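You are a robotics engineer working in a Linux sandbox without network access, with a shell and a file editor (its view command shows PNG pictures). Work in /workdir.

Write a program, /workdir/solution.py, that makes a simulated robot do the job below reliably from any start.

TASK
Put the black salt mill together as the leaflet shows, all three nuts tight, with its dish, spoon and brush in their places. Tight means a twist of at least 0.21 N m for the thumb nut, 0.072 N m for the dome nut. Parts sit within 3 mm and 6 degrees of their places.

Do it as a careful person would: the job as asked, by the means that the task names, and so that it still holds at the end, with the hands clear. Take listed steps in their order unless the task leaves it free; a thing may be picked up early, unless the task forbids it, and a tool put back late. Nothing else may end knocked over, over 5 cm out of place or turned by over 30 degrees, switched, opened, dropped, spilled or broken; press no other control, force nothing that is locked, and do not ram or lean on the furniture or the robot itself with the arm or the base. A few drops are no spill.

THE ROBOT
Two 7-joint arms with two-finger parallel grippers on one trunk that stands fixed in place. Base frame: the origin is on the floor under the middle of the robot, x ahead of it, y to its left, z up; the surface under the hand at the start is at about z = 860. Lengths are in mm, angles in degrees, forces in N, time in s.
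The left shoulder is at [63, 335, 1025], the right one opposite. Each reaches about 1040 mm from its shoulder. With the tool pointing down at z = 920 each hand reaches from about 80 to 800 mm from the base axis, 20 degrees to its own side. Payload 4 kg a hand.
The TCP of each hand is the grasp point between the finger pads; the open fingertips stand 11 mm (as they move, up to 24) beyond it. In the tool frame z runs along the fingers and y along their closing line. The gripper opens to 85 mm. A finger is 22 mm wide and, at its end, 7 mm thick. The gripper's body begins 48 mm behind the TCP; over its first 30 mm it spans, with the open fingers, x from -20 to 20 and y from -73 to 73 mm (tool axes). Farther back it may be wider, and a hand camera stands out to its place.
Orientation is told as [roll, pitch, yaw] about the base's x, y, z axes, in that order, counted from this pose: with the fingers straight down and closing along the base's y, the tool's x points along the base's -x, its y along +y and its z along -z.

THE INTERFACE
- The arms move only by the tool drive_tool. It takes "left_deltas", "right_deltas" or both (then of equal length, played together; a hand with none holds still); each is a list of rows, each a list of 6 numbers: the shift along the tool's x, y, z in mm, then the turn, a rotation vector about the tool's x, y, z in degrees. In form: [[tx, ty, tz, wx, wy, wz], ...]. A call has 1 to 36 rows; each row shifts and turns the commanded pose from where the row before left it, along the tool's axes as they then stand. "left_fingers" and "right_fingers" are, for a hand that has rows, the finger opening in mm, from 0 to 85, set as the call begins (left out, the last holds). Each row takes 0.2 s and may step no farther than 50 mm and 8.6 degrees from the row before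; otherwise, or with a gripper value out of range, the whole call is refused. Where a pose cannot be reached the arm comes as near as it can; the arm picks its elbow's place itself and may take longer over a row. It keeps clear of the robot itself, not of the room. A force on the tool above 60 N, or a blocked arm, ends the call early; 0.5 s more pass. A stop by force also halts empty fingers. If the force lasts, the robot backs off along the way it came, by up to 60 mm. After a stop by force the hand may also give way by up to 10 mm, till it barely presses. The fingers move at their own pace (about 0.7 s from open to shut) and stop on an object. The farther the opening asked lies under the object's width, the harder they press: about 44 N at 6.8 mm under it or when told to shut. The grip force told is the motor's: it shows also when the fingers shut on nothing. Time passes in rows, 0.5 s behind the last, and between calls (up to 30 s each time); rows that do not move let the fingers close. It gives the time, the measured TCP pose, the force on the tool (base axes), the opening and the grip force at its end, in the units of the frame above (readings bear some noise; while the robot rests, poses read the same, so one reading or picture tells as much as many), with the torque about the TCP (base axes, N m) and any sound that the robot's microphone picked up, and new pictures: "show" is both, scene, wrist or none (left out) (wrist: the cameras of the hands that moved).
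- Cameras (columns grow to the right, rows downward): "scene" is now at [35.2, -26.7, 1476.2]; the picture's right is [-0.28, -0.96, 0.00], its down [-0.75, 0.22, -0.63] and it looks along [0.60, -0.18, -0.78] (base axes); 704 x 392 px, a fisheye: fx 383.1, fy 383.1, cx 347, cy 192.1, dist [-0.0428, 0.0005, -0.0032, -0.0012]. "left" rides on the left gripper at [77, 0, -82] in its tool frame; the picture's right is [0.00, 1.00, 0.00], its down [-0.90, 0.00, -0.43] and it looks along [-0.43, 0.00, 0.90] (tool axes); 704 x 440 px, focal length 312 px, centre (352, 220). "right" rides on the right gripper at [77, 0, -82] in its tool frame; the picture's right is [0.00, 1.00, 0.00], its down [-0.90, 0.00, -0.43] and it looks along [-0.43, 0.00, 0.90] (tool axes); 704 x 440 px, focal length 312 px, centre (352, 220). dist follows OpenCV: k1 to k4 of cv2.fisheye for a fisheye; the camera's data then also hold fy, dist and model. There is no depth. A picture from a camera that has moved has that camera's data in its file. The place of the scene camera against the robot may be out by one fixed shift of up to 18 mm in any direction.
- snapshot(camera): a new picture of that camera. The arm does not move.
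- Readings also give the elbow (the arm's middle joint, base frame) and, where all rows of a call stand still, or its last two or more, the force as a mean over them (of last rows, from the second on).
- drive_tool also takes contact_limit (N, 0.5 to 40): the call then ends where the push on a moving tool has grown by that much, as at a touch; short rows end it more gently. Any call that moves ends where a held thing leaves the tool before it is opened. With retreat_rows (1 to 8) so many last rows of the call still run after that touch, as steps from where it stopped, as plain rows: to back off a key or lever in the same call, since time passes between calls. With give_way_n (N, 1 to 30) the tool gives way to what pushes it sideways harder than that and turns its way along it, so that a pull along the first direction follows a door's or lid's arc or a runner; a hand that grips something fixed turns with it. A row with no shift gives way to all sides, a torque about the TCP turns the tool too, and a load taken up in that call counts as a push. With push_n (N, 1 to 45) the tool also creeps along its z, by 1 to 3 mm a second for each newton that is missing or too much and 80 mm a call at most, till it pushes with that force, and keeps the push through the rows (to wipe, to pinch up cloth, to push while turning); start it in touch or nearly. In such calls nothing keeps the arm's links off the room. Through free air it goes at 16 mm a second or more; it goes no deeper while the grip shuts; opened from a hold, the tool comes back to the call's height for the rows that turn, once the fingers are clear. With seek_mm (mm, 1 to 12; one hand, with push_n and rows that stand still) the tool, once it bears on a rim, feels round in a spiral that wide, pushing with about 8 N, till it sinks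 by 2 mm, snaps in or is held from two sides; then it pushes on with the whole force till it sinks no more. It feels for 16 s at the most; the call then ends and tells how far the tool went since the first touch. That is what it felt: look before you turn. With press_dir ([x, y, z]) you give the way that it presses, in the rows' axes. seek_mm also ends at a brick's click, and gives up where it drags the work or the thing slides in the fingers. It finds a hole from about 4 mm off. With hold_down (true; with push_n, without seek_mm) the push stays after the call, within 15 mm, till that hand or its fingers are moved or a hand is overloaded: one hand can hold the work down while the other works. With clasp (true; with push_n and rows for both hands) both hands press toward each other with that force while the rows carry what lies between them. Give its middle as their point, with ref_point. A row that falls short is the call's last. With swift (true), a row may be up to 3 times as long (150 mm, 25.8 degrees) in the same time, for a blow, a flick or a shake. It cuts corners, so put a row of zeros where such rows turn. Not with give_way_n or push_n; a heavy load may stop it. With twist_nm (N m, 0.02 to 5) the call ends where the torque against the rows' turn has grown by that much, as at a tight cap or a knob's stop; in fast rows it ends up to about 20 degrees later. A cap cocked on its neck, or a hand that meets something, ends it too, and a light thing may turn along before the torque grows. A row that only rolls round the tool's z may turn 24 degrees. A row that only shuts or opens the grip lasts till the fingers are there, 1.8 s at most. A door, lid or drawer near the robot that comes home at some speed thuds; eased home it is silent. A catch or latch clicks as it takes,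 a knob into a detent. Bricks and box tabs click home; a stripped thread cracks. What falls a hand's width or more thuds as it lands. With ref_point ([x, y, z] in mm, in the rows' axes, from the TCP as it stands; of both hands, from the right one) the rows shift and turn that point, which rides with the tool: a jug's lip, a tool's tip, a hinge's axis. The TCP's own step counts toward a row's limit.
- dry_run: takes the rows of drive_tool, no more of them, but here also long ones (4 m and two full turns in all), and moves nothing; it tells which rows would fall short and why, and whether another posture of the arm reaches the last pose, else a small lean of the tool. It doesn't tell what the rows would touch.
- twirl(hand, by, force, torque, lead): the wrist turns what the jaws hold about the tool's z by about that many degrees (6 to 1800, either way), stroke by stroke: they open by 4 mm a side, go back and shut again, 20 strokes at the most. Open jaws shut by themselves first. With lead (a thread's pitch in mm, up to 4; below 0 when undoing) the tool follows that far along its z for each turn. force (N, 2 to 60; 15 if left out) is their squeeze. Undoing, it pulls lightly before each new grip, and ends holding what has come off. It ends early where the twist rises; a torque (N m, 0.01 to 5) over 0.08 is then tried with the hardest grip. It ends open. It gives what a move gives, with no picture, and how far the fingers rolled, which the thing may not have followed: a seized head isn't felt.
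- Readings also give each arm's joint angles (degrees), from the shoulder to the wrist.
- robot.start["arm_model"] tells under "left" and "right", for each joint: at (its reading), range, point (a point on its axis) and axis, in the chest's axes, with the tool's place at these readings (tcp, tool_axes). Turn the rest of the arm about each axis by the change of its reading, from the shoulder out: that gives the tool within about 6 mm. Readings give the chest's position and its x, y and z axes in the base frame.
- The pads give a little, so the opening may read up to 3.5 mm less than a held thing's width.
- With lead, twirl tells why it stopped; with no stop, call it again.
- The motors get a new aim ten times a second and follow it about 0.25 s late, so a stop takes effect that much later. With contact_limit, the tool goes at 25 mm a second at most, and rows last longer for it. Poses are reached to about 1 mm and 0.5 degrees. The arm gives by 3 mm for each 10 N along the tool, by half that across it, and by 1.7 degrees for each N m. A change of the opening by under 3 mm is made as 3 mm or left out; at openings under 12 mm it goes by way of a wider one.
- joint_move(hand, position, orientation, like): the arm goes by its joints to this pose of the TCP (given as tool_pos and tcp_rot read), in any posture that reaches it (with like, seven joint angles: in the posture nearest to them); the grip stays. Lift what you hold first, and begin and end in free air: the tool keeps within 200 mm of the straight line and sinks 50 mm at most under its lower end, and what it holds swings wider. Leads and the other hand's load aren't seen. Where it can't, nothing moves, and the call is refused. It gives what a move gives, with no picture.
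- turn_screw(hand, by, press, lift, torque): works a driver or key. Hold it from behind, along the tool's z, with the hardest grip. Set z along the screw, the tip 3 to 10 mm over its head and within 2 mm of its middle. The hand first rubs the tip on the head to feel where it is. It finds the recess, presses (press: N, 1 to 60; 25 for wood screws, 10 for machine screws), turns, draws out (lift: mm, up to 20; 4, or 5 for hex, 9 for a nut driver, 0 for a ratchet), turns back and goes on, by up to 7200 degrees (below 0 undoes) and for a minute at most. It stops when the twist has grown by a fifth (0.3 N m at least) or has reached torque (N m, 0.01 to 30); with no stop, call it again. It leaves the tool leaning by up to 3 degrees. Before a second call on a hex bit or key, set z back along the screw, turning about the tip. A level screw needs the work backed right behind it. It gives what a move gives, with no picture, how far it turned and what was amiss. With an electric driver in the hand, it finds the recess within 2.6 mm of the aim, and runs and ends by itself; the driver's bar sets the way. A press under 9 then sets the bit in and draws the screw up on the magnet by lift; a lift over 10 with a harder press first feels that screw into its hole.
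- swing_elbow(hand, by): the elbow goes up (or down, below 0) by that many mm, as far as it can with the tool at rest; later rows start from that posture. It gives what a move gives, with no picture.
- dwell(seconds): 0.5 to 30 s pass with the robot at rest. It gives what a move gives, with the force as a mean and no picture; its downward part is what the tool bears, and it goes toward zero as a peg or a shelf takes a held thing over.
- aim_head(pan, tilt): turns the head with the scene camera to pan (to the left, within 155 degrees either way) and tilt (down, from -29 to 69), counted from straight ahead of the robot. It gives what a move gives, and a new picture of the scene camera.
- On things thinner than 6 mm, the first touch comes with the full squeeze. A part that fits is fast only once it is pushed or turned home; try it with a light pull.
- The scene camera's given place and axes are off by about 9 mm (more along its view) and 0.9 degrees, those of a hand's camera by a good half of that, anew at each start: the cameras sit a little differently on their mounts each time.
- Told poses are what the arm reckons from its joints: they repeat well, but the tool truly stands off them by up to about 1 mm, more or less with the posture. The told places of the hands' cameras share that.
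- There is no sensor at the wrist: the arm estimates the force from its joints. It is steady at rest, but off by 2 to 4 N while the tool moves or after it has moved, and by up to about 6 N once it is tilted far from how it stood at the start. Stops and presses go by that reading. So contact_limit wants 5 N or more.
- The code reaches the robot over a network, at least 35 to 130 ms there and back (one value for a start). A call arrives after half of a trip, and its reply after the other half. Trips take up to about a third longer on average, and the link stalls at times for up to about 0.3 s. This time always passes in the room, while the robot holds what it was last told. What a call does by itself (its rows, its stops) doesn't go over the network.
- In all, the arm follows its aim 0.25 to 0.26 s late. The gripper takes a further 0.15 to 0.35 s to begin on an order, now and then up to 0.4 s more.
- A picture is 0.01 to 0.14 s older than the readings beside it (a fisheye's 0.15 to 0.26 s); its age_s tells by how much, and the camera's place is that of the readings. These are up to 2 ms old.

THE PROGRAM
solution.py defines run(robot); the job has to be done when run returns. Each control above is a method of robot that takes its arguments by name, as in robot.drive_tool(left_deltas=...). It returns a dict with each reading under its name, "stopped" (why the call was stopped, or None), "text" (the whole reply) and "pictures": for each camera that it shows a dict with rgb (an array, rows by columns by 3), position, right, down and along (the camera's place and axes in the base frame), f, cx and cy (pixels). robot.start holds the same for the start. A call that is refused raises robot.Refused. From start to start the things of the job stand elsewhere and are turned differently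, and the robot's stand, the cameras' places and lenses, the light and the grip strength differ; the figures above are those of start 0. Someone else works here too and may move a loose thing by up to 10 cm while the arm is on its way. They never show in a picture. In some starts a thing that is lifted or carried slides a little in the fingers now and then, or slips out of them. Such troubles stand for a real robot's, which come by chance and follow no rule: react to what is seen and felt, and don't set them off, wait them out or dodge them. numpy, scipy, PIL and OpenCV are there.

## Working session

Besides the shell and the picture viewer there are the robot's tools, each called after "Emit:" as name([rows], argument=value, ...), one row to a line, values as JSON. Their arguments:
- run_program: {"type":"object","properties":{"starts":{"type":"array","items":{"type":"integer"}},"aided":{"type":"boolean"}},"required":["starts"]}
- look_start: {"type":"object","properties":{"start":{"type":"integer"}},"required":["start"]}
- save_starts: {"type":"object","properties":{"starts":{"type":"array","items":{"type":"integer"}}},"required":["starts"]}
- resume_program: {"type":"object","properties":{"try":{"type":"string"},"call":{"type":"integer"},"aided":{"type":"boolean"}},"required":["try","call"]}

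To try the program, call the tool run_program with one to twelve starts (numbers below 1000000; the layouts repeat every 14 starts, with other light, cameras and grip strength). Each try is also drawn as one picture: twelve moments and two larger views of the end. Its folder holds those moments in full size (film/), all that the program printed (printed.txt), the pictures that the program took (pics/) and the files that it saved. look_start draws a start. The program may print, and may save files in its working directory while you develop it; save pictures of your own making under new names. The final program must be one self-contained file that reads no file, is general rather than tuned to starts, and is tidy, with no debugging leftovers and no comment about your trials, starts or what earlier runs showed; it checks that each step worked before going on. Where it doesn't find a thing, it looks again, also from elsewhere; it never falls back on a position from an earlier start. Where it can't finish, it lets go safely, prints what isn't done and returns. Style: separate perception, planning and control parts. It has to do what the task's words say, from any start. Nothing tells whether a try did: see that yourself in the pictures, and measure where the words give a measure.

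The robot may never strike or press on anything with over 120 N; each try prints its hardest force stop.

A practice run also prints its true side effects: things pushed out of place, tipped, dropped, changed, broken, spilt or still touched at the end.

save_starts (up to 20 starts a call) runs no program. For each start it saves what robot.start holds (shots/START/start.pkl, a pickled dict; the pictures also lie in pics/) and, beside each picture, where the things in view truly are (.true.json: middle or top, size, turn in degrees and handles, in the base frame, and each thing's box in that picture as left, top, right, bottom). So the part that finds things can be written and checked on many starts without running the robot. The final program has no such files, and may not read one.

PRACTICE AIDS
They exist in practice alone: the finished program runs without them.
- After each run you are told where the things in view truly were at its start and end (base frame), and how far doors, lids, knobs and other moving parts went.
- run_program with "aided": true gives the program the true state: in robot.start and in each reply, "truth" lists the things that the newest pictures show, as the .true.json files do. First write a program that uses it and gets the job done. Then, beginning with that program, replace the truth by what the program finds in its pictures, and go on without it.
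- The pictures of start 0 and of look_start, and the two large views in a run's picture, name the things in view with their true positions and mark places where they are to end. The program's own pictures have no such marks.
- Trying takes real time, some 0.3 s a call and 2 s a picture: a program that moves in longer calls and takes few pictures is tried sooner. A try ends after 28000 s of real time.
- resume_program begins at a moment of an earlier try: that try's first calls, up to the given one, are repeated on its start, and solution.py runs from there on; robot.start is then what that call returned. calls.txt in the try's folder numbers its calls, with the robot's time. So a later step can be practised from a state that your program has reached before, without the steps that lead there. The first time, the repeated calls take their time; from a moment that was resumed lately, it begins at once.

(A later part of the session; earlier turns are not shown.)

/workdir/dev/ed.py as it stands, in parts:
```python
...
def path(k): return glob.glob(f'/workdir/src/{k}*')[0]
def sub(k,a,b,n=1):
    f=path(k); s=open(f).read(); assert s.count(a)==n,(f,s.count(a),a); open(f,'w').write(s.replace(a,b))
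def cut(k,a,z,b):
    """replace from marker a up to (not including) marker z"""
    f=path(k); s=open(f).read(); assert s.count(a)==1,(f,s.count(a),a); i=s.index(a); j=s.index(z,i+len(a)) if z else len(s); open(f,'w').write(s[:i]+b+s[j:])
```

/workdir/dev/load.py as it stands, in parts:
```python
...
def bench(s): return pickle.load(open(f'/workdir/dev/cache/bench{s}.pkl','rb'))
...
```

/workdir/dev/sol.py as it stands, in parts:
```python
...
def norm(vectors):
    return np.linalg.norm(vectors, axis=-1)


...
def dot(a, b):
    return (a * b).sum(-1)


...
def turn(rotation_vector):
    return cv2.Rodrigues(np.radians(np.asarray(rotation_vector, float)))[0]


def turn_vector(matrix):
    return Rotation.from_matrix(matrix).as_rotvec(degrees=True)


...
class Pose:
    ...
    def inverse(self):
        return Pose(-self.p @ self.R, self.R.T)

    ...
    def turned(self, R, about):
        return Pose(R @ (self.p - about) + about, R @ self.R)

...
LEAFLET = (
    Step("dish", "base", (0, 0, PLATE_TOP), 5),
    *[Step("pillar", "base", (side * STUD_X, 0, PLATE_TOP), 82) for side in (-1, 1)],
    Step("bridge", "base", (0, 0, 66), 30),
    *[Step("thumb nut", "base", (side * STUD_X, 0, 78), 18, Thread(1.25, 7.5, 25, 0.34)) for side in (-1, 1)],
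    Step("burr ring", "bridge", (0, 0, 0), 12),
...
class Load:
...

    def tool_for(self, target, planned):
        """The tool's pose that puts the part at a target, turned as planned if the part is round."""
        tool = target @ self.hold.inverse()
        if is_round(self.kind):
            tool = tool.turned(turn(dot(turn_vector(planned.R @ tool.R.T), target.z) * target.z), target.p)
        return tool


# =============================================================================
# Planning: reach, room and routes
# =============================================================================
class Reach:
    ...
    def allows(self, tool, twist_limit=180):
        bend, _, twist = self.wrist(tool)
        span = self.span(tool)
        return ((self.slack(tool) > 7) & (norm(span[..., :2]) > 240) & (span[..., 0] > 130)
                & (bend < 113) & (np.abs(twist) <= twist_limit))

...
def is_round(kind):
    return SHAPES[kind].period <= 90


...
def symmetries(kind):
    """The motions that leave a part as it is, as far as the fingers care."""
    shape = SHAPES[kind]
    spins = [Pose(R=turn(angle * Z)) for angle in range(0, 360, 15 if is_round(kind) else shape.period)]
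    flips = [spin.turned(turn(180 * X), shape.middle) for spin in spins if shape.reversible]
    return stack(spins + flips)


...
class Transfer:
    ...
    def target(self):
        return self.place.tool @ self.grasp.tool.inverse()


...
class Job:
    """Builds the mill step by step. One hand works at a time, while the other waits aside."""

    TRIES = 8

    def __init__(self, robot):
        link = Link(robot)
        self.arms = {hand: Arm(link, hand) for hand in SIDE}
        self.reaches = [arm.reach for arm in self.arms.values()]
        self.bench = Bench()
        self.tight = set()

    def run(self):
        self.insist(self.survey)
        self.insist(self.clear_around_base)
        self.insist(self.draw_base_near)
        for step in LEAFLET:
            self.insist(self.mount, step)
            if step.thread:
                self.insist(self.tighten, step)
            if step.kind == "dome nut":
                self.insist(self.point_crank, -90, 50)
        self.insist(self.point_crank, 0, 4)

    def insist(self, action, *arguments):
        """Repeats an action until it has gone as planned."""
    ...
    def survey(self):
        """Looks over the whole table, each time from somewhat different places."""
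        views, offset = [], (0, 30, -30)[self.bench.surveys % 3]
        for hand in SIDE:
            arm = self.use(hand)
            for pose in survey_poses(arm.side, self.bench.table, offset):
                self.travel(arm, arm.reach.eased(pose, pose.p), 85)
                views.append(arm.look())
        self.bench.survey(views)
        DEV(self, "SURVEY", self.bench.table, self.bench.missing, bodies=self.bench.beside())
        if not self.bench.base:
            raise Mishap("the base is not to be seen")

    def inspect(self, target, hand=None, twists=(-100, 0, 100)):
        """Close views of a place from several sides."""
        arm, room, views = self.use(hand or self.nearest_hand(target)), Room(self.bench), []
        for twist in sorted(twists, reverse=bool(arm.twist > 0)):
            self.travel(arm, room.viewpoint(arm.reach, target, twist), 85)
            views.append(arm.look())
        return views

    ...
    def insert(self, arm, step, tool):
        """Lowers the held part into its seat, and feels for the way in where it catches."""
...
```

```bash
cd /workdir; cat src/36_bench.py src/38_detect.py
```

```text
# =============================================================================
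# Perception: the table, the boards and the mill's base
# =============================================================================

class Chart:
    """The grid on which the table is mapped, seen from above."""

    CELL = 3.0
    CORNER = np.array([240.0, -750.0])
    SIZE = (240, 500)

    @classmethod
    def points(cls, height):
        flat = cls.place(np.moveaxis(np.indices(cls.SIZE), 0, -1))
        return np.dstack([flat, np.broadcast_to(height, cls.SIZE)])

    @classmethod
    def place(cls, cells):
        return cls.CORNER + cls.CELL * np.asarray(cells)

    @classmethod
    def cells(cls, points):
        cells = np.rint((np.asarray(points)[..., :2] - cls.CORNER) / cls.CELL).astype(int)
        return tuple(np.moveaxis(np.clip(cells, 0, np.array(cls.SIZE) - 1), -1, 0))

    @classmethod
    def distance_to(cls, points):
        empty = np.ones(cls.SIZE, bool)
        empty[cls.cells(points)] = False
        return cls.depth(empty)

    @classmethod
    def depth(cls, region):
        """How far each cell lies inside the region."""
        return cls.CELL * cv2.distanceTransform(np.uint8(region), cv2.DIST_L2, 5)


def nearest_views(views, point, count):
    return sorted((view for view in views if view.shows(point)), key=lambda view: norm(view.pose.p - point))[:count]


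def majority(layers, shown):
    """The median over the views that show a cell, or zero where none does."""
    ordered = np.sort(np.where(shown, layers, np.inf), 0)
    return np.nan_to_num(np.take_along_axis(ordered, shown.sum(0)[None] // 2, 0)[0], posinf=0)


def find_slabs(views, kind, table, tint, count, riders=()):
    """The boards or the base: rectangles that have more of a tint than what surrounds them.

    The riders are bodies that stand on the slab, in its frame.
    """
    def fitted(pose, near):
        motion, share = fit([Body(kind, pose), *moved(riders, pose)], near, STANDING, blurs=WIDE)
        return Body(kind, motion @ pose, share)

    slab = SHAPES[kind].solids[0]
    points = Chart.points(table + 2 * slab.half[2])
    shown = np.array([view.shows(points) & (norm(points - view.pose.p) < 600) for view in views])
    picture = majority([sample(view.rgb, view.project(points)) @ np.float32(tint) for view in views], shown)
    reach = int(norm(slab.half) / Chart.CELL) + 6
    around = Chart.CELL * grid(*[np.arange(-reach, reach + 1)] * 2, [0])
    yaws = np.arange(0, 180, 2.0)
    contrast = []
    for yaw in yaws:
        outside = (np.abs(around @ turn(yaw * Z)) - slab.half)[:, :2].max(1).reshape(2 * reach + 1, -1)
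        inner, outer = np.abs(outside + 5) < 5, np.abs(outside - 5) < 5
        contrast.append(cv2.filter2D(picture, -1, inner / inner.sum() - outer / outer.sum()))
    contrast, found = np.array(contrast) * (Chart.depth(shown.any(0)) > slab.half[1]), []
    for _ in range(count + 2):
        best, *cell = np.unravel_index(contrast.argmax(), contrast.shape)
        middle = np.r_[Chart.place(cell), table + slab.half[2]]
        guesses = [Pose(middle, turn((yaws[best] + flip) * Z)) @ Pose(-slab.middle) for flip in (0, 180)]
        found.append(max((fitted(guess, nearest_views(views, middle, 8)) for guess in guesses), key=by_score))
        contrast[:, norm(points - middle) < 2 * slab.half[1]] = 0
    return [body for body in sorted(found, key=by_score)[-count:] if body.score > 0.3]


def find_walls(points, table):
    """The leaflet and whatever else stands tall behind the work, each as a sheet of points with room to spare."""
    points = points[points[:, 2] > table + 25]
    points = points[cKDTree(points).query(points, 6)[0][:, -1] < 20]
    patches = ndimage.label(Chart.distance_to(points) < 24)[0][Chart.cells(points)]
    walls = [np.zeros((0, 3))]
    for patch in np.flatnonzero(np.bincount(patches) > 25):
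        face = points[patches == patch]
        for _ in range(3):
            slopes = np.linalg.lstsq(np.c_[face[:, 1:], np.ones(len(face))], face[:, 0], rcond=None)[0]
            misses = np.abs(face @ [-1, *slopes[:2]] + slopes[2])
            face = face[misses < 3 * np.median(misses) + 2]
        if np.ptp(face[:, 1]) > 220 or face[:, 0].min() > 850:
            sheet = grid(np.arange(face[:, 1].min() - 45, face[:, 1].max() + 50, 5), np.arange(table, table + 280, 4))
            walls.append(np.c_[sheet @ slopes[:2] + slopes[2] - 4, sheet])
    return np.vstack(walls)


class Ground:
    """The level surfaces on which things rest: the table, and the slabs on it."""

    def __init__(self, table, slabs):
        self.table, self.slabs = table, slabs
        self.boxes = [(slab.pose @ Pose(slab.shape.solids[0].middle), slab.shape.solids[0].half) for slab in slabs]
        self.height = np.full(Chart.SIZE, table)
        self.surface = np.zeros(Chart.SIZE, int)
        for number, (pose, half) in enumerate(self.boxes, 1):
            inside = (np.abs(pose.local(Chart.points(pose.p[2]))) < half).all(-1)
            self.height[inside], self.surface[inside] = pose.p[2] + half[2], number

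    def levels_near(self, point, reach):
        around = point[:2] + grid(*[np.linspace(-reach, reach, 7)] * 2)
        return np.unique(self.height[Chart.cells(around)])

    def clearance(self, points):
        """How far each point is from the table and the slabs; below zero inside them."""
        gaps = [box_gap(pose.local(points), half) for pose, half in self.boxes]
        return np.min([points[..., 2] - self.table, *gaps], 0)


# =============================================================================
# Perception: finding the parts, however they lie
# =============================================================================

# Parts that are told apart together; the plainer ones come first.
LOOKALIKES = (("bridge",), ("cover",), ("dish", "hopper"), ("pillar", "grip"), ("burr ring",), ("crank",),
              ("spoon", "brush"), ("shaft",), ("thumb nut", "dome nut", "spacer"))

# What a fit has to score to count as that part.
LEAST_SCORE = {"bridge": 0.6, "cover": 0.5, "dish": 0.48, "hopper": 0.34, "pillar": 0.52, "grip": 0.5,
               "burr ring": 0.44, "crank": 0.5, "spoon": 0.5, "brush": 0.48, "shaft": 0.38,
               "thumb nut": 0.38, "dome nut": 0.45, "spacer": 0.45}


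class Stencil:
    """Probe points of a shape as an eye sees it: on its edges, on its face and just around it."""

    COUNTS = (40, 16, 16)

    def __init__(self, shape, eye):
        edges, rim = shape.outline(eye)
        sight = unit(eye - shape.middle)
        edges = choose(edges, norm(np.cross(edges[:, 3:6], sight)) * np.where(rim, 1, 0.5), self.COUNTS[0])
        face = shape.face(eye)
        face = choose(face, face[:, 3:6] @ sight, self.COUNTS[1])
        self.points = np.vstack([edges[:, :3], face[:, :3], self._halo(shape, eye)])
        self.tangents, self.materials = edges[:, 3:6], face[:, 6].astype(int)

    def _halo(self, shape, eye):
        camera = Pose(eye, swing(Z, shape.middle - eye))
        seen, distance = camera.local(shape.cloud), norm(shape.middle - eye)
        hull = cv2.convexHull(np.float32(distance * seen[:, :2] / seen[:, 2:]))[:, 0]
        sides = np.roll(hull, -1, 0) - hull
        ring = np.vstack([corner + spread(norm(side), 1)[:, None] * side + 5 * unit(side[::-1] * [1, -1])
                          for corner, side in zip(hull, sides)])
        return camera(choose(np.c_[ring, np.full(len(ring), distance)], np.ones(len(ring)), self.COUNTS[2]))


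def choose(rows, weights, count):
    """A fixed number of the rows, spread evenly by their weights."""
    return rows[np.searchsorted(np.cumsum(weights) / weights.sum(), spread(count, 1))]


@lru_cache(maxsize=None)
def stencil(kind, polar, azimuth):
    shape = SHAPES[kind]
    return Stencil(shape, shape.middle + 280 * (sin(polar) * level(azimuth) + cos(polar) * Z))


def stencils(kind, eyes):
    """The probe points, edge tangents and materials for each eye (all in the shape's frame)."""
    shape = SHAPES[kind]
    sights = eyes - shape.middle
    polars, azimuths = 10 * np.rint(angle_between(sights, Z) / 10), heading(sights.T)
    if shape.period > 90:
        azimuths, spins = 30 * np.rint(azimuths / 30), np.eye(3)
    else:
        azimuths, spins = 0 * azimuths, Rotation.from_rotvec(-azimuths[:, None] * Z, degrees=True).as_matrix()
    chosen = [stencil(kind, *key) for key in zip(polars.tolist(), azimuths.tolist())]
    return (np.array([s.points for s in chosen]) @ spins, np.array([s.tangents for s in chosen]) @ spins,
            np.array([s.materials for s in chosen]))


@lru_cache(maxsize=None)
def postures(kind):
    """Rotations in which a part may stand, lie or lean, and how high its middle is then."""
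    shape = SHAPES[kind]
    if kind == "bridge":
        angles = grid(np.arange(0, 180, 4), (-12, -6, 0, 6, 12), (-20, 0, 20))
    elif kind == "crank":
        angles = grid(np.arange(0, 360, 9), (-16, 0, 16), (-90, -60, -22, 0, 22, 60, 90, 180))
    else:
        step = min(22.5, 400 / shape.radius)
        tilts = np.linspace(0, 180, 2 * round(90 / step) + 1)
        tilts = tilts[(tilts <= 90) | (not shape.reversible)]
        tilts = tilts[(tilts == 0) | (np.abs(tilts - 90) < 30) | (not shape.sunk)]
        angles = [(360 * k, tilt, 0) for tilt in tilts for k in spread(360 * sin(tilt), step)]
    rotations = Rotation.from_euler("ZYX", angles, degrees=True).as_matrix()
    if kind == "spoon":
        rotations = np.vstack([rotations[:None if spin % 180 == 90 else 1] @ turn(spin * Z)
                               for spin in range(0, 360, 30)])
    heights = -(rotations[:, 2] @ (shape.cloud - shape.middle).T).min(1)
    in_hole = (rotations[:, 2, 2] > 0.999) & (shape.sunk > 0)
    return np.vstack([rotations, rotations[in_hole]]), np.r_[heights, heights[in_hole] - shape.sunk]


def match(kind, rotations, middles, shifts, view):
    """How well a view agrees with each placing of a part after each shift."""
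    shape, (on_edge, on_face, around) = SHAPES[kind], Stencil.COUNTS
    points, tangents, materials = stencils(kind, shape.middle + ((view.pose.p - middles)[:, None] @ rotations)[:, 0])
    points = middles[:, None] + (points - shape.middle) @ rotations.transpose(0, 2, 1)
    pixels = view.project(points)
    along = view.project(points[:, :on_edge] + tangents @ rotations.transpose(0, 2, 1)) - pixels[:, :on_edge]
    directions = np.rint((heading(along.T).T + 90) * DIRECTIONS / 180).astype(int) % DIRECTIONS
    layers = np.c_[len(PALETTE) + directions, materials, np.full((len(points), around), shape.material)]
    weights = np.repeat([1 / on_edge, 0.5 / on_face, -0.4 / around], Stencil.COUNTS) * view.frames(pixels)
    moves = view.project(middles[0] + shifts) - view.project(middles[0])
    strides = [1, view.size[0]]
    cells = np.int32(layers * view.size.prod() + np.rint(pixels) @ strides)[..., None] + np.int32(np.rint(moves) @ strides)
    return (np.float32(weights / 100)[:, None] @ np.float32(view.cues.take(cells, mode="clip")))[:, 0]


def guesses_at(kind, seed, views, ground, count):
    """The best few distinct placings of a part near a seed, by their rough agreement with the views."""
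    shape, (rotations, heights) = SHAPES[kind], postures(kind)
    levels = ground.levels_near(seed, shape.radius + 6)
    rotations = np.tile(rotations, (len(levels), 1, 1))
    middles = grid(seed[:1], seed[1:2], (levels[:, None] + heights).ravel())
    shifts = grid(*[np.arange(-15, 16, 3)] * 2, [0])
    scores, kept = 0, np.arange(len(middles))
    for number, view in enumerate(views):
        scores = scores + match(kind, rotations[kept], middles[kept], shifts, view) / len(views)
        if number:
            best = np.argsort(-scores.max(1))[:max(60, len(kept) // 3)]
            scores, kept = scores[best], kept[best]
    return distinct([Body(kind, Pose(middles[k] + shifts[row.argmax()], rotations[k]) @ Pose(-shape.middle), row.max())
                     for row, k in zip(scores, kept)], count)


def distinct(bodies, count, angle=35):
    """The best few of the bodies that differ in place or turn."""
    kept = []
    for body in sorted(bodies, key=by_score, reverse=True):
        if len(kept) < count and not any(norm(body.middle - other.middle) < 6
                                         and turn_between(body.kind, body.pose, other.pose) < angle for other in kept):
            kept.append(body)
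    return kept


def turn_between(kind, pose, other):
    """By how much two poses of a part differ in turn, as far as it shows."""
    shape = SHAPES[kind]
    tilt = abs(wrap(angle_between(pose.z, other.z), 180 if shape.reversible else 360))
    return max(tilt, abs(wrap(angle_between(pose.x, other.x), shape.period)) if shape.period else 0)


def likeness(body, views, others):
    """How much the body's face has its materials' colours, and its surroundings have not."""
    inside, outside, (on_edge, on_face, _) = [0], [0], Stencil.COUNTS
    for view in views:
        points, _, materials = stencils(body.kind, body.pose.local(view.pose.p)[None])
        points = body.pose(points[0, on_edge:])
        seen = in_sight(view, points, others) & view.shows(points)
        layers = np.r_[materials[0], np.full(len(points) - on_face, body.shape.material)]
        columns, rows = np.rint(view.project(points[seen])).astype(int).T
        values = list(view.cues[layers[seen], rows, columns] / 100)
        inside += values[:seen[:on_face].sum()]
        outside += values[seen[:on_face].sum():]
    return np.mean(inside) - np.mean(outside)


def stood_up(body, ground):
    """The body set level on the surface under it, or None if it is not nearly so."""
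    shape, pose = body.shape, body.pose
    if shape.reversible and body.tilt > 90:
        pose = pose.turned(turn(180 * pose.x), body.middle)
    pose_before, pose = pose, pose.turned(swing(pose.z, Z * np.sign(pose.z[2])), body.middle)
    levels = ground.levels_near(body.middle, shape.radius)
    drops = np.r_[levels, levels[levels > ground.table] - shape.sunk] - pose(shape.cloud)[:, 2].min()
    stood = Body(body.kind, pose.shifted(min(drops, key=abs) * Z))
    rests = -shape.sunk - 3 < ground.clearance(stood.cloud).min() < 1
    return stood if rests and norm(stood.cloud - pose_before(shape.cloud)).max() < 4.5 else None


def settle(guess, views, ground, others):
    """A guess fitted to the views, and scored by its edges, its colours and how well it rests."""
    body = refit(guess, views, FREE, others)
    stood = stood_up(body, ground)
    if stood:
        stood = refit(stood, views, STANDING, others, blurs=(1.5, 0.8))
        body = stood if stood.score > 0.8 * body.score else body
    hover = abs(ground.clearance(body.cloud).min()) if body is not stood else 0
    body.score += 0.3 * likeness(body, views, others) - np.clip(0.05 * (hover - 1.5), 0, 0.15)
    return body


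class Scan:
    """A set of views, and what they show of each cell of the table."""

    def __init__(self, views, ground):
        self.views, self.ground, self._cues = views, ground, {}

    def chart(self, layer_of, lift):
        points = Chart.points(ndimage.uniform_filter(self.ground.height, 5) + lift)
        shown = np.array([view.shows(points) & (norm(points - view.pose.p) < 500) for view in self.views])
        return majority([sample(np.float32(layer_of(view)), view.project(points)) for view in self.views], shown)

    def table_top(self):
        """The cells that the table covers."""
        wooden = self.chart(lambda view: view.cues[[TABLE, PALE, BRASS]].sum(0), 0) > 50
        patches = ndimage.label(ndimage.binary_opening(wooden, iterations=2))[0]
        largest = np.uint8(patches == np.bincount(patches[patches > 0]).argmax())
        return cv2.fillConvexPoly(largest, cv2.convexHull(cv2.findNonZero(largest)), 1) > 0

    def cue(self, material):
        """Where there seems to be a thing of this material."""
        if material not in self._cues:
            layer = self.chart(lambda view: view.cues[material] / 100 * (0.1 + view.busy / 255), 9)
            self._cues[material] = cv2.GaussianBlur(layer, (0, 0), 1.2)
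        return self._cues[material]

    def seeds(self, kind, region, count):
        cue, points = self.cue(SHAPES[kind].material) * region, Chart.points(self.ground.height + 10)
        for _ in range(count):
            if cue.max() < 0.05:
                return
            seed = points[np.unravel_index(cue.argmax(), cue.shape)]
            cue[norm(points[..., :2] - seed[:2]) < 20] = 0
            yield seed

    def candidates(self, kind, seeds, known, tries=14):
        """Fitted placings of a part near the seeds, best first."""
        def best_at(places):
            near = [(place, nearest_views(self.views, place, 6)) for place in places]
            return [guess for place, views in near if len(views) > 1
                    for guess in guesses_at(kind, place, views, self.ground, 4) if not overlaps(guess, known)]

        guesses = distinct(best_at(seeds), tries)
        guesses = distinct(guesses + best_at(guess.middle for guess in distinct(guesses, 3, 360)), tries)
        others = {*self.ground.slabs, *known}
        return distinct([settle(guess, nearest_views(self.views, guess.middle, 7), self.ground, others)
                         for guess in guesses if guess.score > 0.3 * guesses[0].score], tries)

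    def find(self, kinds, region, known, seeds, lenience):
        """As many of the listed parts as show in the region, beside the known bodies."""
        found = []
        for group in LOOKALIKES:
            wanted = [kind for kind in kinds if kind in group]
            free, options = region & (Chart.distance_to(clouds(known + found)) > 4), {}
            for kind in set(wanted):
                fits = self.candidates(kind, self.seeds(kind, free, seeds), known + found)
                options[kind] = distinct([body for body in fits if body.score > lenience * LEAST_SCORE[kind]], 5, 360)
            found += best_together([options[kind] for kind in wanted])
        return found


def best_together(options, taken=()):
    """One body or none from each list, such that none overlap and their scores add up highest."""
    if not options:
        return list(taken)
    ways = [best_together(options[1:], (*taken, body)) for body in options[0] if not overlaps(body, taken)]
    return max([*ways, best_together(options[1:], taken)], key=lambda way: sum(body.score - 0.25 for body in way))


def overlaps(body, others):
    """Whether the body takes up room that one of the others does."""
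    def within(a, b):
        if b.kind == "base":
            return norm(np.abs(b.pose.local(a.middle)) - (CUP_X, CUP_Y, PLATE_TOP + 9)) < 12
        gaps = np.abs(b.pose.local(a.cloud) - b.shape.middle) / (b.shape.high - b.shape.middle)
        return np.mean((gaps.max(1) < 1) & ((norm(gaps[:, :2]) < 1) | (b.shape.period > 90))) > 0.2

    return any(within(body, other) or within(other, body) for other in others
               if other.kind != "board" and norm(body.middle - other.middle) < body.shape.radius + other.shape.radius)
```

```bash
cd /workdir; cat dev/ed.py; cat dev/build.sh; cat dev/load.py; head -5 runs/013_start4/calls.txt | cut -c1-200; sed -n 278,282p runs/013_start4/calls.txt | cut -c1-200; grep -v "^      " runs/013_start2/log.txt | cut -c1-250 | head -40
```

```text
import glob
def path(k): return glob.glob(f'/workdir/src/{k}*')[0]
def sub(k,a,b,n=1):
    f=path(k); s=open(f).read(); assert s.count(a)==n,(f,s.count(a),a); open(f,'w').write(s.replace(a,b))
def cut(k,a,z,b):
    """replace from marker a up to (not including) marker z"""
    f=path(k); s=open(f).read(); assert s.count(a)==1,(f,s.count(a),a); i=s.index(a); j=s.index(z,i+len(a)) if z else len(s); open(f,'w').write(s[:i]+b+s[j:])
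#!/bin/bash
# build.sh -> dev build with tracing; build.sh final -> clean file
cd /workdir; cat src/*.py dev/trace.py > dev/sol.py
if [ "$1" = final ]; then cat src/*.py | grep -v '^ *DEV(' > solution.py; else cat dev/sol.py "$@" > solution.py; fi
import sys,glob,json,pickle,os,time
sys.path.insert(0,'/workdir/dev')
from sol import *
np.set_printoptions(precision=2,suppress=True,linewidth=170)
NOM=Pose((76.9,0,-81.4),turn(-25.47*Y)@turn(90*Z))
def pic_view(f,lenses,opening=85):
    p=json.load(open(f[:-4]+'.json')); p['rgb']=cv2.imread(f)[...,::-1]
    h='left' if 'left' in os.path.basename(f) else 'right'
    v=View(p,h,told_pose(p)@NOM.inverse(),opening,lenses[h]); v.name=os.path.basename(f)[:-4]; return v
def run_views(run,n=22):
    """all wrist pictures of a run, calibrated on the first n"""
    lenses={h:Lens(NOM) for h in SIDE}
    fs=[f for f in sorted(glob.glob(f'/workdir/runs/{run}/pics/*.png'),key=lambda f:int(os.path.basename(f).split('_')[0])) if '000_' not in f and 'scene' not in f]
    V=[pic_view(f,lenses) for f in fs]
    c=f'/workdir/dev/cache/{run}.pkl'; os.makedirs('/workdir/dev/cache',exist_ok=True)
    if not os.path.exists(c):
        m=match_features(V[:n]); e=calibrate(V[:n],m)
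        pickle.dump(({h:(l.offset.p,l.offset.R,l.zoom) for h,l in lenses.items()},[(v.pose.p,v.pose.R) for v in V[:n]],m,e),open(c,'wb'))
    L,P,m,e=pickle.load(open(c,'rb'))
    for h in L: lenses[h].offset=Pose(*L[h][:2]); lenses[h].zoom=L[h][2]
    for v in V: v.correct(); v.__dict__.pop('beside_hand',None)
    for v,p in zip(V,P): v.pose=Pose(*p)
    return V,m,lenses,e
SURVEYS={s:f'006_start{s}' for s in (0,1,2,3,5,6,7,8,9,10,11,12)}; SURVEYS[13]='005_start13'; SURVEYS[4]='008_start4'
def survey_views(s): return run_views(SURVEYS[s],26 if s==13 else 22)
def save(im,name='m'): cv2.imwrite(f'/workdir/dev/{name}.png',np.ascontiguousarray(im[...,::-1]) if im.ndim==3 else im)
def tile(ims,cols):
    H=max(i.shape[0] for i in ims);W=max(i.shape[1] for i in ims); out=np.zeros((-(-len(ims)//cols)*H,cols*W,3),np.uint8)
    for k,im in enumerate(ims): out[k//cols*H:k//cols*H+im.shape[0],k%cols*W:k%cols*W+im.shape[1]]=im
    return out
NAMES={'mill base':'base','small glass dish':'dish','wooden pillar':'pillar','wooden bridge':'bridge','burr ring':'burr ring','burr shaft':'shaft','glass hopper':'hopper','hopper cover':'cover','spacer ring':'spacer','iron crank':'crank','wooden grip':'grip','salt spoon':'spoon','burr brush':'brush','thumb nut':'thumb nut','dome nut':'dome nut'}
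def truth(s,every=False):
    d={}
    def add(t):
        if not any(k[0]==t['name'] and norm(np.array(k[1])-t['centre'])<6 for k in d): d[(t['name'],tuple(t['centre']))]=t
    if s in SURVEYS and s!=4:
        for r in pickle.load(open(f'/workdir/runs/{SURVEYS[s]}/data.pkl','rb')):
            for t in r['st']['truth']: add(t)
    for q in os.listdir('/workdir/shots'):
        if int(q)%14==s%14:
            for f in glob.glob(f'/workdir/shots/{q}/pics/*.true.json'):
                for t in json.load(open(f))['things']: add(t)
    return [t for t in d.values() if every or t["name"] in NAMES]
def true_body(t):
    k=NAMES[t['name']]; R=turn(t['yaw']*Z)@turn(t['tilt']*X)
    p=np.array(t['centre'])-R@SHAPES[k].middle
    if t['tilt']==0: p[2]=t['foot_top_z'][0]
    return Body(k,Pose(p,R))
def overlay(v,bodies,size=200,others=(),pad=1.3,draw=True,centre=None,rad=None,label=None):
    c=v.project(bodies[0].middle if centre is None else centre); r=pad*(rad or bodies[0].shape.radius)*v.focal/v.pose.local(bodies[0].middle if centre is None else centre)[2]; s=size/2/r
    im=cv2.warpAffine(v.rgb,np.array([[s,0,size/2-s*c[0]],[0,s,size/2-s*c[1]]]),(size,size),flags=cv2.INTER_CUBIC)
    if draw:
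        t=Trace(bodies,v,others,bodies[0].middle,1)
        for q in (t.pixels-c)*s+size/2: cv2.circle(im,(int(q[0]*8),int(q[1]*8)),5,(0,255,255),-1,cv2.LINE_AA,3)
    im=np.ascontiguousarray(im[::-1,::-1])
    if label: cv2.putText(im,label,(2,11),0,.38,(0,0,0),3); cv2.putText(im,label,(2,11),0,.38,(255,255,255),1)
    return im
def best_views(V,b,n=8):
    vs=[v for v in V if v.shows(b.middle[None])[0]]
    return sorted(vs,key=lambda v:norm(v.pose.p-b.middle))[:n]
def ground(s):
    z,B=pickle.load(open('/workdir/dev/cache/slabs.pkl','rb'))[s]; return Ground(z,[Body(k,Pose(p,R)) for k,p,R in B])
START=pickle.load(open('/workdir/shots/0/start.pkl','rb')); REACH=[Reach(START,h) for h in SIDE]
def bench(s): return pickle.load(open(f'/workdir/dev/cache/bench{s}.pkl','rb'))
def tell(p):
    if not p: return 'NONE'
    r=REACH[p.hand=='right']
    f=lambda s:f"{s.tool.p.round().astype(int).tolist()} l{angle_between(s.tool.z,-Z)*np.sign(s.tool.x[2]):.0f} w{r.wrist(s.tool).round().astype(int).tolist()} o{s.opening-p.grasp.width:.0f} c{s.cost:.1f}"
    return f"{p.hand[0]} w{p.grasp.width} g{p.grasp.cost:.1f} | {f(p.pick)} | {f(p.place)} ->tilt{angle_between(p.target.z,Z):.0f}"
1 0.1 s snapshot
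2 0.2 s snapshot
3 0.4 s dry_run
4 1.4 s drive_tool
5 6.6 s drive_tool
278 378.2 s drive_tool
279 378.3 s snapshot
280 382.0 s drive_tool
281 383.2 s drive_tool
282 384.2 s drive_tool
105 c104 p26 SURVEY 859.9 [] 
147 c112 p28   mill 0.62 base[588.2 -52.4 908.5] t0 y144.6 s0.67 (true d[-0 -1.0 -0] t0 y145.0)
147 c112 p28 SHIFT None
166 c127 p31 LOCATE dish dish[460.8 385.2 889.2] t30 s0.70 (true d[1.0 -0 -0] t31) dish[460.9 384.9 889.2] t30 s0.71 (true d[1.0 0 -0] t31)
166 c128 p31 PLAN dish left w57.4 g1.8 | [462 394 908] l-20 w[62 -18 70] o16 c1.4 | [526 210 916] l10 w[43 0 0] o16 c0.7 ->tilt0
171 c132 p32   pre [0.05 0.19 0] 0.66 0.71
173 c134 p33   pre [0.15 0.68 0] 0.66 0.71
178 c137 p33   gripped 58.0 57.4 | off[-0.34 0.57 -0.88] F[-0.1 -0.8 4.8] w58.0 
178 c138 p34   taken hold-plan[-0.67 -0.11 -0.37] [-0.26 0.15 -0.05] seen-hold[-0.02 -0 0.02] -0.05
186 c143 p35   slide [0.55 0.28 0.28 0.29 0.56] [-0.31 0 0.17] -0.26 0.39
194 c145 p35   set down [-0.58 1.0 0.48] | off[-0.58 1.0 0] F[-1.1 0.3 3.7] w58.0 stopped in row 32 (left hand
213 c160 p38 LOCATE dish dish[527.4 210.9 895.4] t0 s0.00 (true d[1.0 0 1.0] t0) dish[527.1 210.9 895.6] t0 s0.75 (true d[1.0 0 0] t0)
213 c161 p38 PLAN dish left w57.4 g1.8 | [527 211 916] l-0 w[59 0 57] o16 c0.0 | [593 -45 912] l-0 w[81 0 60] o16 c0.0 ->tilt0
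221 c165 p39   pre [-0.21 -0.05 0] 0.61 0.75
222 c167 p40   pre [-0.03 -0.15 0] 0.59 0.75
227 c170 p40   gripped 57.5 57.4 | off[0.11 0.69 -0.63] F[-1.6 0.6 4.1] w57.5 
227 c171 p41   taken hold-plan[-0.38 -0.19 -0.3] [0.38 -0.13 0] seen-hold[-0.04 -0.02 0.03] -0.06
235 c176 p42   slide [0.59 0.59 0.29 0.42 0.37] [0.06 0.07 -0.07] 0.05 0.2
235 c176 p42   hover 0.57 base[588.1 -52.4 908.5] t0 y144.5 s0.67 (true d[-0 -1.0 -0] t0 y145.0) | off[0 0 0] F[-1.1 1.3 2.2] w57.5 
240 c179 p43   slide [0.56 0.31 0.28 0.33 0.36] [0.16 0.07 -0.22] 0.07 0.21
240 c179 p43   hover 0.5 base[588.0 -52.3 908.5] t0 y144.5 s0.67 (true d[-0 -1.0 -0] t0 y145.0) | off[0.5 -0.49 -0.04] F[0.2 -0.7 3.5] w57.5 
244 c182 p43   down -0.03 [0.65 -0.45 -0.03] | off[0.65 -0.45 0] F[-0.1 -0.9 5.3] w57.5 stopped in row 7 (left hand)
256 c193 p45   mill 0.58 base[587.6 -52.7 908.5] t0 y144.5 s0.67 (true d[0 -0 -0] t0 y145.0)
256 c193 p45   seated 0.52 [-0.58 -0.33 -0.21] 0.06
256 c193 p45 CONFIRM dish True dish[593.5 -45.5 891.7] t0 s0.50 (true d[1.0 0 0] t0)
270 c205 p48 LOCATE pillar pillar[599.6 131.9 903.6] t0 s1.02 (true d[0 0 0] t0) pillar[599.7 131.8 903.6] t0 s0.99 (true d[0 0 0] t0)
277 c209 p48 PLAN pillar right w22.6 g1.7 | [598 130 937] l10 w[75 1 3] o16 c1.1 | [646 -86 934] l10 w[62 0 2] o16 c0.7 ->tilt0
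284 c213 p49   pre [0.38 0.08 0] 0.72 0.99
286 c215 p50   pre [0.46 -0.08 0] 0.72 0.99
290 c218 p50   gripped 22.8 22.6 | off[0.32 0.14 0.62] F[-1.2 0.1 0.6] w22.8 
290 c219 p51   taken hold-plan[-0.04 -0.2 0.39] [-0.04 -0.37 -0.01] seen-hold[0.32 0 -0.57] -0.74
297 c224 p52   slide [0.63 0.63 0.29 0.63 0.63] [0.69 -0.02 -0.77] -0.18 0.25
297 c224 p52   hover 0.61 base[588.4 -52.5 908.5] t0 y144.7 s0.67 (true d[-0 -0 -0] t0 y145.0) | off[0.24 -0.6 1.7] F[-0.3 -0.8 -1.4] w22.8 
300 c227 p53   slide [0.62 0.62 0.32 0.62 0.62] [0.71 -0.02 -0.74] -0.09 0.33
300 c227 p53   hover 0.63 base[588.6 -52.5 908.5] t0 y144.7 s0.67 (true d[-1.0 -1.0 -0] t0 y145.0) | off[0.43 -0.01 1.2] F[-0.4 0.4 0.6] w22.8 
309 c230 p53   down -0.3 [0.25 -0.23 -0.3] | off[0.25 -0.23 3.7] F[-1.6 1.4 2.9] w22.8 
323 c241 p55   mill 0.53 base[588.5 -52.7 908.5] t0 y144.6 s0.67 (true d[-0 -0 -0] t0 y145.0)
323 c241 p55   seated 0.66 [-0.53 -0.15 -0.05] 0.35
323 c241 p55 CONFIRM pillar True pillar[649.6 -85.0 900.3] t0 s0.66 (true d[0 0 -0] t0)
344 c256 p58 LOCATE pillar pillar[446.8 306.6 903.8] t0 s0.98 (true d[1.0 -1.0 0] t0) pillar[447.0 306.5 903.6] t0 s0.88 (true d[1.0 -0 0] t0)
```

```bash
cd /workdir; cat src/30_camera.py
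```

```text
# =============================================================================
# Perception: pictures and the cameras' true mounts
# =============================================================================

DIRECTIONS = 8

# Each material's colours, from shade to glare, as lab() gives them.
PALETTE = {
    WALNUT: [(14, 16, 19), (30, 23, 32), (52, 28, 43), (62, 17, 22)],
    BLACK: [(10, 1, 4), (33, 8, 15), (36, 1, 2), (52, 3, 0)],
    BRASS: [(14, 9, 27), (30, 17, 54), (55, 18, 83), (78, 6, 95), (94, -9, 60)],
    STEEL: [(30, 5, 18), (55, 8, 30), (78, 3, 12), (99, 0, 0)],
    GLASS: [(48, -13, 24), (70, -15, 28), (86, -15, 18)],
    PALE: [(72, 10, 40), (85, 5, 33), (99, -3, 14)],
    TABLE: [(58, 22, 70), (75, 15, 80), (90, -2, 72), (93, 0, 48)],
}


@lru_cache(maxsize=None)
def material_table():
    """For each colour, in steps of 4, how likely each material is."""
    weights = [0.7, 1.5, 0.8]
    colours = lab(grid(*[np.arange(2, 256, 4)] * 3)[None])[0] * weights
    likely = []
    for stops in PALETTE.values():
        shades = np.vstack([np.linspace(a, b, 8) for a, b in itertools.pairwise(stops)])
        likely.append((1 + (cKDTree(shades * weights).query(colours)[0] / 18) ** 2) ** -4)
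    return np.float32(likely / (np.sum(likely, 0) + 0.002)).T.reshape(64, 64, 64, -1)


@dataclass
class Lens:
    """A hand's camera: its told mount on the tool, and how it truly differs from that."""

    mount: Pose
    offset: Pose = field(default_factory=Pose)
    zoom: float = 1.0
    reading_bias: np.ndarray = field(default_factory=lambda: np.zeros(3))


def told_pose(picture):
    axes = np.c_[picture["right"], picture["down"], picture["along"]]
    return Pose(picture["position"], Rotation.from_matrix(axes).as_matrix())


class View:
    """One picture of a hand's camera, with the tool's pose and opening as they read."""

    def __init__(self, picture, hand, reading, opening, lens):
        self.rgb = np.ascontiguousarray(picture["rgb"])
        self.hand, self.reading, self.opening, self.lens = hand, reading, opening, lens
        self.told, self.told_focal = told_pose(picture), picture["f"]
        self.centre = np.array([picture["cx"], picture["cy"]]) - 0.5
        self.size = np.array(self.rgb.shape[1::-1])
        self.correct()

    def correct(self, sag=Pose()):
        self.pose = self.told @ self.lens.offset @ sag
        self.tool = self.pose @ (self.lens.mount @ self.lens.offset).inverse()
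        self.focal = self.told_focal * self.lens.zoom

    def project(self, points):
        local = self.pose.local(points)
        return self.centre + self.focal * local[..., :2] / np.maximum(local[..., 2:], 1.0)

    def rays(self, pixels):
        flat = (pixels - self.centre) / self.focal
        return np.c_[flat, np.ones(len(flat))] @ self.pose.R.T

    def frames(self, pixels, border=2):
        return ((pixels > border) & (pixels < self.size - 1 - border)).all(-1)

    def shows(self, points):
        """Which points lie in the picture and beside the hand's own fingers."""
        pixels = self.project(points)
        return self.frames(pixels) & (sample(self.beside_hand, pixels) > 0)

    @cached_property
    def beside_hand(self):
        mask = np.full(self.rgb.shape[:2], 255, np.uint8)
        for corners in gripper(self.opening).finger_corners(margin=3.0):
            pixels = np.clip(self.project(self.tool(corners)), -3000, 3000)
            cv2.fillConvexPoly(mask, cv2.convexHull(pixels.astype(np.int32)), 0)
        return mask

    @cached_property
    def gradients(self):
        """The products xx, xy, yy of the colour's gradients."""
        colours = cv2.GaussianBlur(lab(self.rgb), (0, 0), 0.6)
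        gx, gy = (cv2.Scharr(colours, -1, dx, 1 - dx, scale=1 / 32) for dx in (1, 0))
        return np.dstack([dot(gx, gx), dot(gx, gy), dot(gy, gy)])

    @cached_property
    def _even_gradients(self):
        """The gradients, with all clear edges equally strong and faint ones left out."""
        even = self.gradients / (self.gradients[..., ::2].sum(-1, keepdims=True) + 4.0 ** 2)
        return even * even[..., ::2].sum(-1, keepdims=True) * (self.beside_hand[..., None] > 0)

    @cached_property
    def busy(self):
        """How much each neighbourhood holds edges of several directions (0 to 255)."""
        xx, xy, yy = cv2.split(cv2.GaussianBlur(self._even_gradients, (0, 0), 9))
        return np.uint8(np.clip(1500 * (xx + yy - np.hypot(xx - yy, 2 * xy)), 0, 255))

    @cached_property
    def cues(self):
        """Layers in percent: how likely each material is, then how much an edge of each direction stands out."""
        likely = material_table()[tuple(cv2.split(cv2.GaussianBlur(self.rgb, (0, 0), 1) >> 2))]
        xx, xy, yy = cv2.split(self._even_gradients)
        edges = np.array([cv2.dilate(np.maximum(2.5 * ((xx - yy) * cos(a) + 2 * xy * sin(a)) - 1.5 * (xx + yy), 0),
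                                     np.ones((5, 5))) for a in np.arange(0, 360, 360 / DIRECTIONS)])
        layers = [*cv2.split(likely), *(edges - edges.mean(0))]
        return np.int8([100 * cv2.GaussianBlur(layer, (0, 0), 1) * (self.beside_hand > 0) for layer in layers])

    def edges_across(self, pixels, normals, reach):
        """Offsets and strengths (0 to 1) of the edges met along each pixel's normal."""
        steps = np.arange(-reach - 1, reach + 2.0)
        xx, xy, yy = np.moveaxis(sample(self.gradients, pixels[:, None] + steps[:, None] * normals[:, None]), -1, 0)
        u, v = normals.T[..., None]
        energy = np.maximum(xx * u * u + 2 * xy * u * v + yy * v * v, 1e-6)
        strength = energy / (energy + 4.0 ** 2) * (energy / (xx + yy + 1e-6)) ** 3
        height = np.log(energy + 1)
        rise, fall = height[:, 1:-1] - height[:, :-2], height[:, 1:-1] - height[:, 2:]
        peak = (rise > 0) & (fall >= 0)
        return steps[1:-1] + peak * (rise - fall) / np.where(peak, 2 * (rise + fall), 1), peak * strength[:, 1:-1]


def lab(rgb):
    """Lightness and two hue axes. Hue is stressed, so that shadows count for less."""
    return cv2.cvtColor(np.float32(rgb) / 255, cv2.COLOR_RGB2Lab) * np.float32([1, 1.5, 1.5])


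def sample(image, pixels):
    """The image's values at pixels of any array shape, interpolated."""
    flat = np.asarray(pixels, np.float32).reshape(-1, 2)
    width = min(max(len(flat), 1), 4096)
    padded = np.zeros((max(-(-len(flat) // width), 1) * width, 2), np.float32)
    padded[:len(flat)] = flat
    values = cv2.remap(image, padded.reshape(-1, width, 2), None, cv2.INTER_LINEAR,
                       borderMode=cv2.BORDER_REPLICATE)
    return values.reshape(len(padded), -1)[:len(flat)].reshape(np.shape(pixels)[:-1] + image.shape[2:])


def match_features(views):
    """Rows of (view, other view, pixel, other pixel) for spots that two views share."""
    sift = cv2.SIFT_create(1500, contrastThreshold=0.012, enable_precise_upscale=True)
    found = []
    for view in views:
        mask = cv2.erode(view.beside_hand, np.ones((45, 45), np.uint8))
        spots, looks = sift.detectAndCompute(cv2.cvtColor(view.rgb, cv2.COLOR_RGB2GRAY), mask)
        looks = np.sqrt(looks / looks.sum(1, keepdims=True)) if len(spots) > 2 else None
        found.append((np.array([spot.pt for spot in spots]), looks))
    rows = []
    for i, j in itertools.combinations(range(len(views)), 2):
        baseline = views[j].pose.p - views[i].pose.p
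        if not 40 < norm(baseline) < 380 or found[i][1] is None or found[j][1] is None:
            continue
        distance = 1 - found[i][1] @ found[j][1].T
        best, nearest = distance.argmin(1), np.partition(distance, 1, axis=1)
        good = (nearest[:, 0] < 0.6 * nearest[:, 1]) & (distance.argmin(0)[best] == np.arange(len(best)))
        here, there = found[i][0][good], found[j][0][best[good]]
        planes = unit(np.cross(views[i].rays(here), baseline))
        good = np.abs(dot(planes, unit(views[j].rays(there)))) < 0.1
        rows.append(np.c_[np.tile([i, j], (good.sum(), 1)), here[good], there[good]])
    return np.vstack(rows)


def settle_mount(views):
    """Splits what one hand's views tell into the camera's mount and a fixed error of the TCP reading."""
    lens = views[0].lens
    terms = np.vstack([np.c_[view.reading.R, np.eye(3)] for view in views])
    gaps = np.concatenate([view.told.p - view.reading.p for view in views])
    place, lens.reading_bias = np.linalg.lstsq(terms, gaps, rcond=None)[0].reshape(2, 3)
    axes = Rotation.from_matrix([view.reading.R.T @ view.told.R for view in views]).mean()
    lens.mount = Pose(place, axes.as_matrix())


def calibrate(views, matches):
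    """Finds each camera's true mount and each view's sag, so that matched rays meet.

    Returns the median miss in pixels.
    """
    for hand in SIDE:
        settle_mount([view for view in views if view.hand == hand])
    first, second = matches[:, :2].T.astype(int)
    side = np.array([list(SIDE).index(view.hand) for view in views])
    told_R = np.array([view.told.R for view in views])
    told_p = np.array([view.told.p for view in views])
    focal, centre = views[0].told_focal, views[0].centre
    leeway = np.r_[np.tile([20, 20, 20, 3, 3, 3, 0.002], 2), np.tile([0.7] * 3 + [0.1] * 3, len(views))]

    def misses(x):
        mounts, sags = x[:14].reshape(2, 7)[side], x[14:].reshape(-1, 6)
        R = told_R @ Rotation.from_rotvec(mounts[:, 3:6] + sags[:, 3:], degrees=True).as_matrix()
        p = told_p + np.einsum("nij,nj->ni", told_R, mounts[:, :3] + sags[:, :3])
        a, b = (np.einsum("nij,nj->ni", R[k], np.c_[pixels - centre, focal * (1 + mounts[k, 6])])
                for k, pixels in ((first, matches[:, 2:4]), (second, matches[:, 4:6])))
        baseline = p[second] - p[first]
        slopes = [np.einsum("nji,nj->ni", R[k], np.cross(ray, baseline))[:, :2]
                  for k, ray in ((first, b), (second, a))]
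        return dot(np.cross(a, b), baseline) / norm(np.hstack(slopes))

    x = np.zeros(len(leeway))
    for scale, count in [(s, 14) for s in (10, 5, 2, 1, 0.6)] + [(0.4, len(x))] * 3:
        miss = misses(x)
        slope = np.array([(misses(x + 1e-5 * e) - miss) / 1e-5 for e in np.eye(len(x))[:count]])
        weighted, stiffness = slope / (1 + (miss / scale) ** 2), leeway[:count] ** -2
        x[:count] -= np.linalg.solve(weighted @ slope.T + np.diag(stiffness),
                                     weighted @ miss + stiffness * x[:count])
    for view, mount, sag in zip(views, x[:14].reshape(2, 7)[side], x[14:].reshape(-1, 6)):
        view.lens.offset, view.lens.zoom = Pose(mount[:3], turn(mount[3:6])), 1 + mount[6]
        view.correct(Pose(sag[:3], turn(sag[3:])))
    return np.median(np.abs(misses(x)))


def triangulate(views, matches):
    """The matched spots whose rays meet cleanly, as points in the room."""
    points = []
    for i, j in np.unique(matches[:, :2], axis=0).astype(int):
        rows = matches[(matches[:, 0] == i) & (matches[:, 1] == j)]
        a, b = unit(views[i].rays(rows[:, 2:4])), unit(views[j].rays(rows[:, 4:6]))
        across, baseline = np.cross(a, b), views[j].pose.p - views[i].pose.p
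        depth = dot(np.cross(baseline, b), across) / np.maximum(dot(across, across), 1e-9)
        met = views[i].pose.p + depth[:, None] * a
        good = (norm(views[j].project(met) - rows[:, 4:6]) < 0.8) & (norm(across) > 0.15) & (depth > 100)
        points.append(met[good])
    return np.vstack(points)
```

```bash
cd /workdir
cat > /tmp/e.py <<'E'
import sys; sys.path.insert(0,'/workdir/dev')
from ed import *
cut('39','    def tool_for(self, target, planned):',None,'''    def tool_for(self, target, planned):
        """The tool's pose that puts the part at a target, turned as nearly as planned as the part's symmetry allows."""
        tools = target @ symmetries(self.kind) @ self.hold.inverse()
        tool = tools[norm(turn_vector(tools.R @ planned.R.T)).argmin()]
        if is_round(self.kind):
            tool = tool.turned(turn(dot(turn_vector(planned.R @ tool.R.T), target.z) * target.z), target.p)
        return tool


''')
sub('70','''        self.insist(self.survey)
        self.insist(self.clear_around_base)
        self.insist(self.draw_base_near)
        for step in LEAFLET:
            self.insist(self.mount, step)
            if step.thread:
''','''        if not self.bench.base:
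            self.insist(self.survey)
        if not self.bench.mounted:
            self.insist(self.clear_around_base)
            self.insist(self.draw_base_near)
        for step in LEAFLET:
            if step not in self.bench.mounted:
                self.insist(self.mount, step)
            if step.thread and step not in self.tight:
''')
sub('70','    TRIES = 8','    TRIES = 3')
E
python /tmp/e.py; dev/build.sh; grep -v "^      " runs/013_start2/log.txt | cut -c1-250 | sed -n 40,60p; sed -n 104,113p runs/013_start2/calls.txt
```

```text
344 c256 p58 LOCATE pillar pillar[446.8 306.6 903.8] t0 s0.98 (true d[1.0 -1.0 0] t0) pillar[447.0 306.5 903.6] t0 s0.88 (true d[1.0 -0 0] t0)
344 c257 p58 PLAN pillar left w22.6 g1.7 | [447 306 937] l-0 w[56 0 -19] o16 c0.0 | [538 -6 934] l-0 w[73 0 60] o16 c0.0 ->tilt0
350 c261 p59   pre [0.08 -0.12 0] 0.65 0.88
352 c263 p60   pre [0.04 0.05 0] 0.62 0.88
356 c266 p60   gripped 22.8 22.6 | off[0.52 0.48 -0.61] F[1.3 -0.5 3.1] w22.8 
356 c267 p61   taken hold-plan[-0.12 0.02 -0.41] [-0.48 -0.12 0] seen-hold[0.6 -0.01 -0.95] -0.78
363 c272 p62   slide [0.52 0.34 0.34 0.33 0.52] [0.46 0 -0.63] -0.4 0.2
363 c272 p62   hover 0.62 base[587.7 -52.5 908.5] t0 y144.4 s0.67 (true d[0 -1.0 -0] t0 y145.0) | off[1.1 0.31 -0.09] F[-0.7 -1.1 0.4] w22.8 
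366 c275 p63   slide [0.52 0.34 0.34 0.34 0.52] [0.55 -0 -0.75] -0.51 0.26
366 c275 p63   hover 0.62 base[587.7 -52.4 908.5] t0 y144.4 s0.67 (true d[0 -1.0 -0] t0 y145.0) | off[0.73 0.14 -0.18] F[-0.3 -0.3 3.3] w22.8 
375 c278 p63   down -1.5 [0.33 0.44 -1.5] | off[0.33 0.44 0] F[0.2 -1.9 3.8] w22.3 stopped in row 32 (left hand
388 c289 p65   mill 0.57 base[587.6 -52.6 908.5] t0 y144.6 s0.67 (true d[0 -0 -0] t0 y145.0)
388 c289 p65   seated 0.63 [0.66 -0.45 -1.3] 0.41
388 c289 p65 CONFIRM pillar True pillar[537.1 -5.4 900.6] t0 s0.53 (true d[1.0 0 -1.0] t0)
403 c301 p68 LOCATE bridge bridge[688.6 219.4 883.6] t0 y82.9 s0.97 (true d[0 -0 0] t0 y-97.0) bridge[688.7 219.3 883.9] t0 y82.9 s0.92 (true d[0 -0 0] t0 y-97.0)
403 c302 p68 PLAN bridge left w54 g4.0 | [687 203 900] l0 w[77 0 94] o16 c0.8 | [580 -36 949] l-0 w[84 0 0] o16 c0.0 ->tilt180
412 c306 p69   pre [-0.03 -0.04 -0] 0.68 0.92
414 c308 p70   pre [-0.02 0.07 -0] 0.65 0.92
419 c311 p70   gripped 54.1 54 | off[0.27 -0.7 -0.25] F[-0.4 0.3 3.4] w54.1 
419 c312 p71   taken hold-plan[0.72 -0.12 -0.45] [45.1 -174.1 0] seen-hold[-0.01 -0 0.01] 0.01
426 c317 p72   slide [0.71 0.71 0.71 0.71 0.71] [0.22 -0.04 -0.08] -0.11 0.48
104 104.7 s snapshot
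105 134.8 s dry_run
106 135.8 s drive_tool
107 140.7 s drive_tool
108 140.8 s snapshot
109 140.9 s dry_run
110 141.9 s drive_tool
111 146.7 s drive_tool
112 146.8 s snapshot
113 147.0 s dry_run
```

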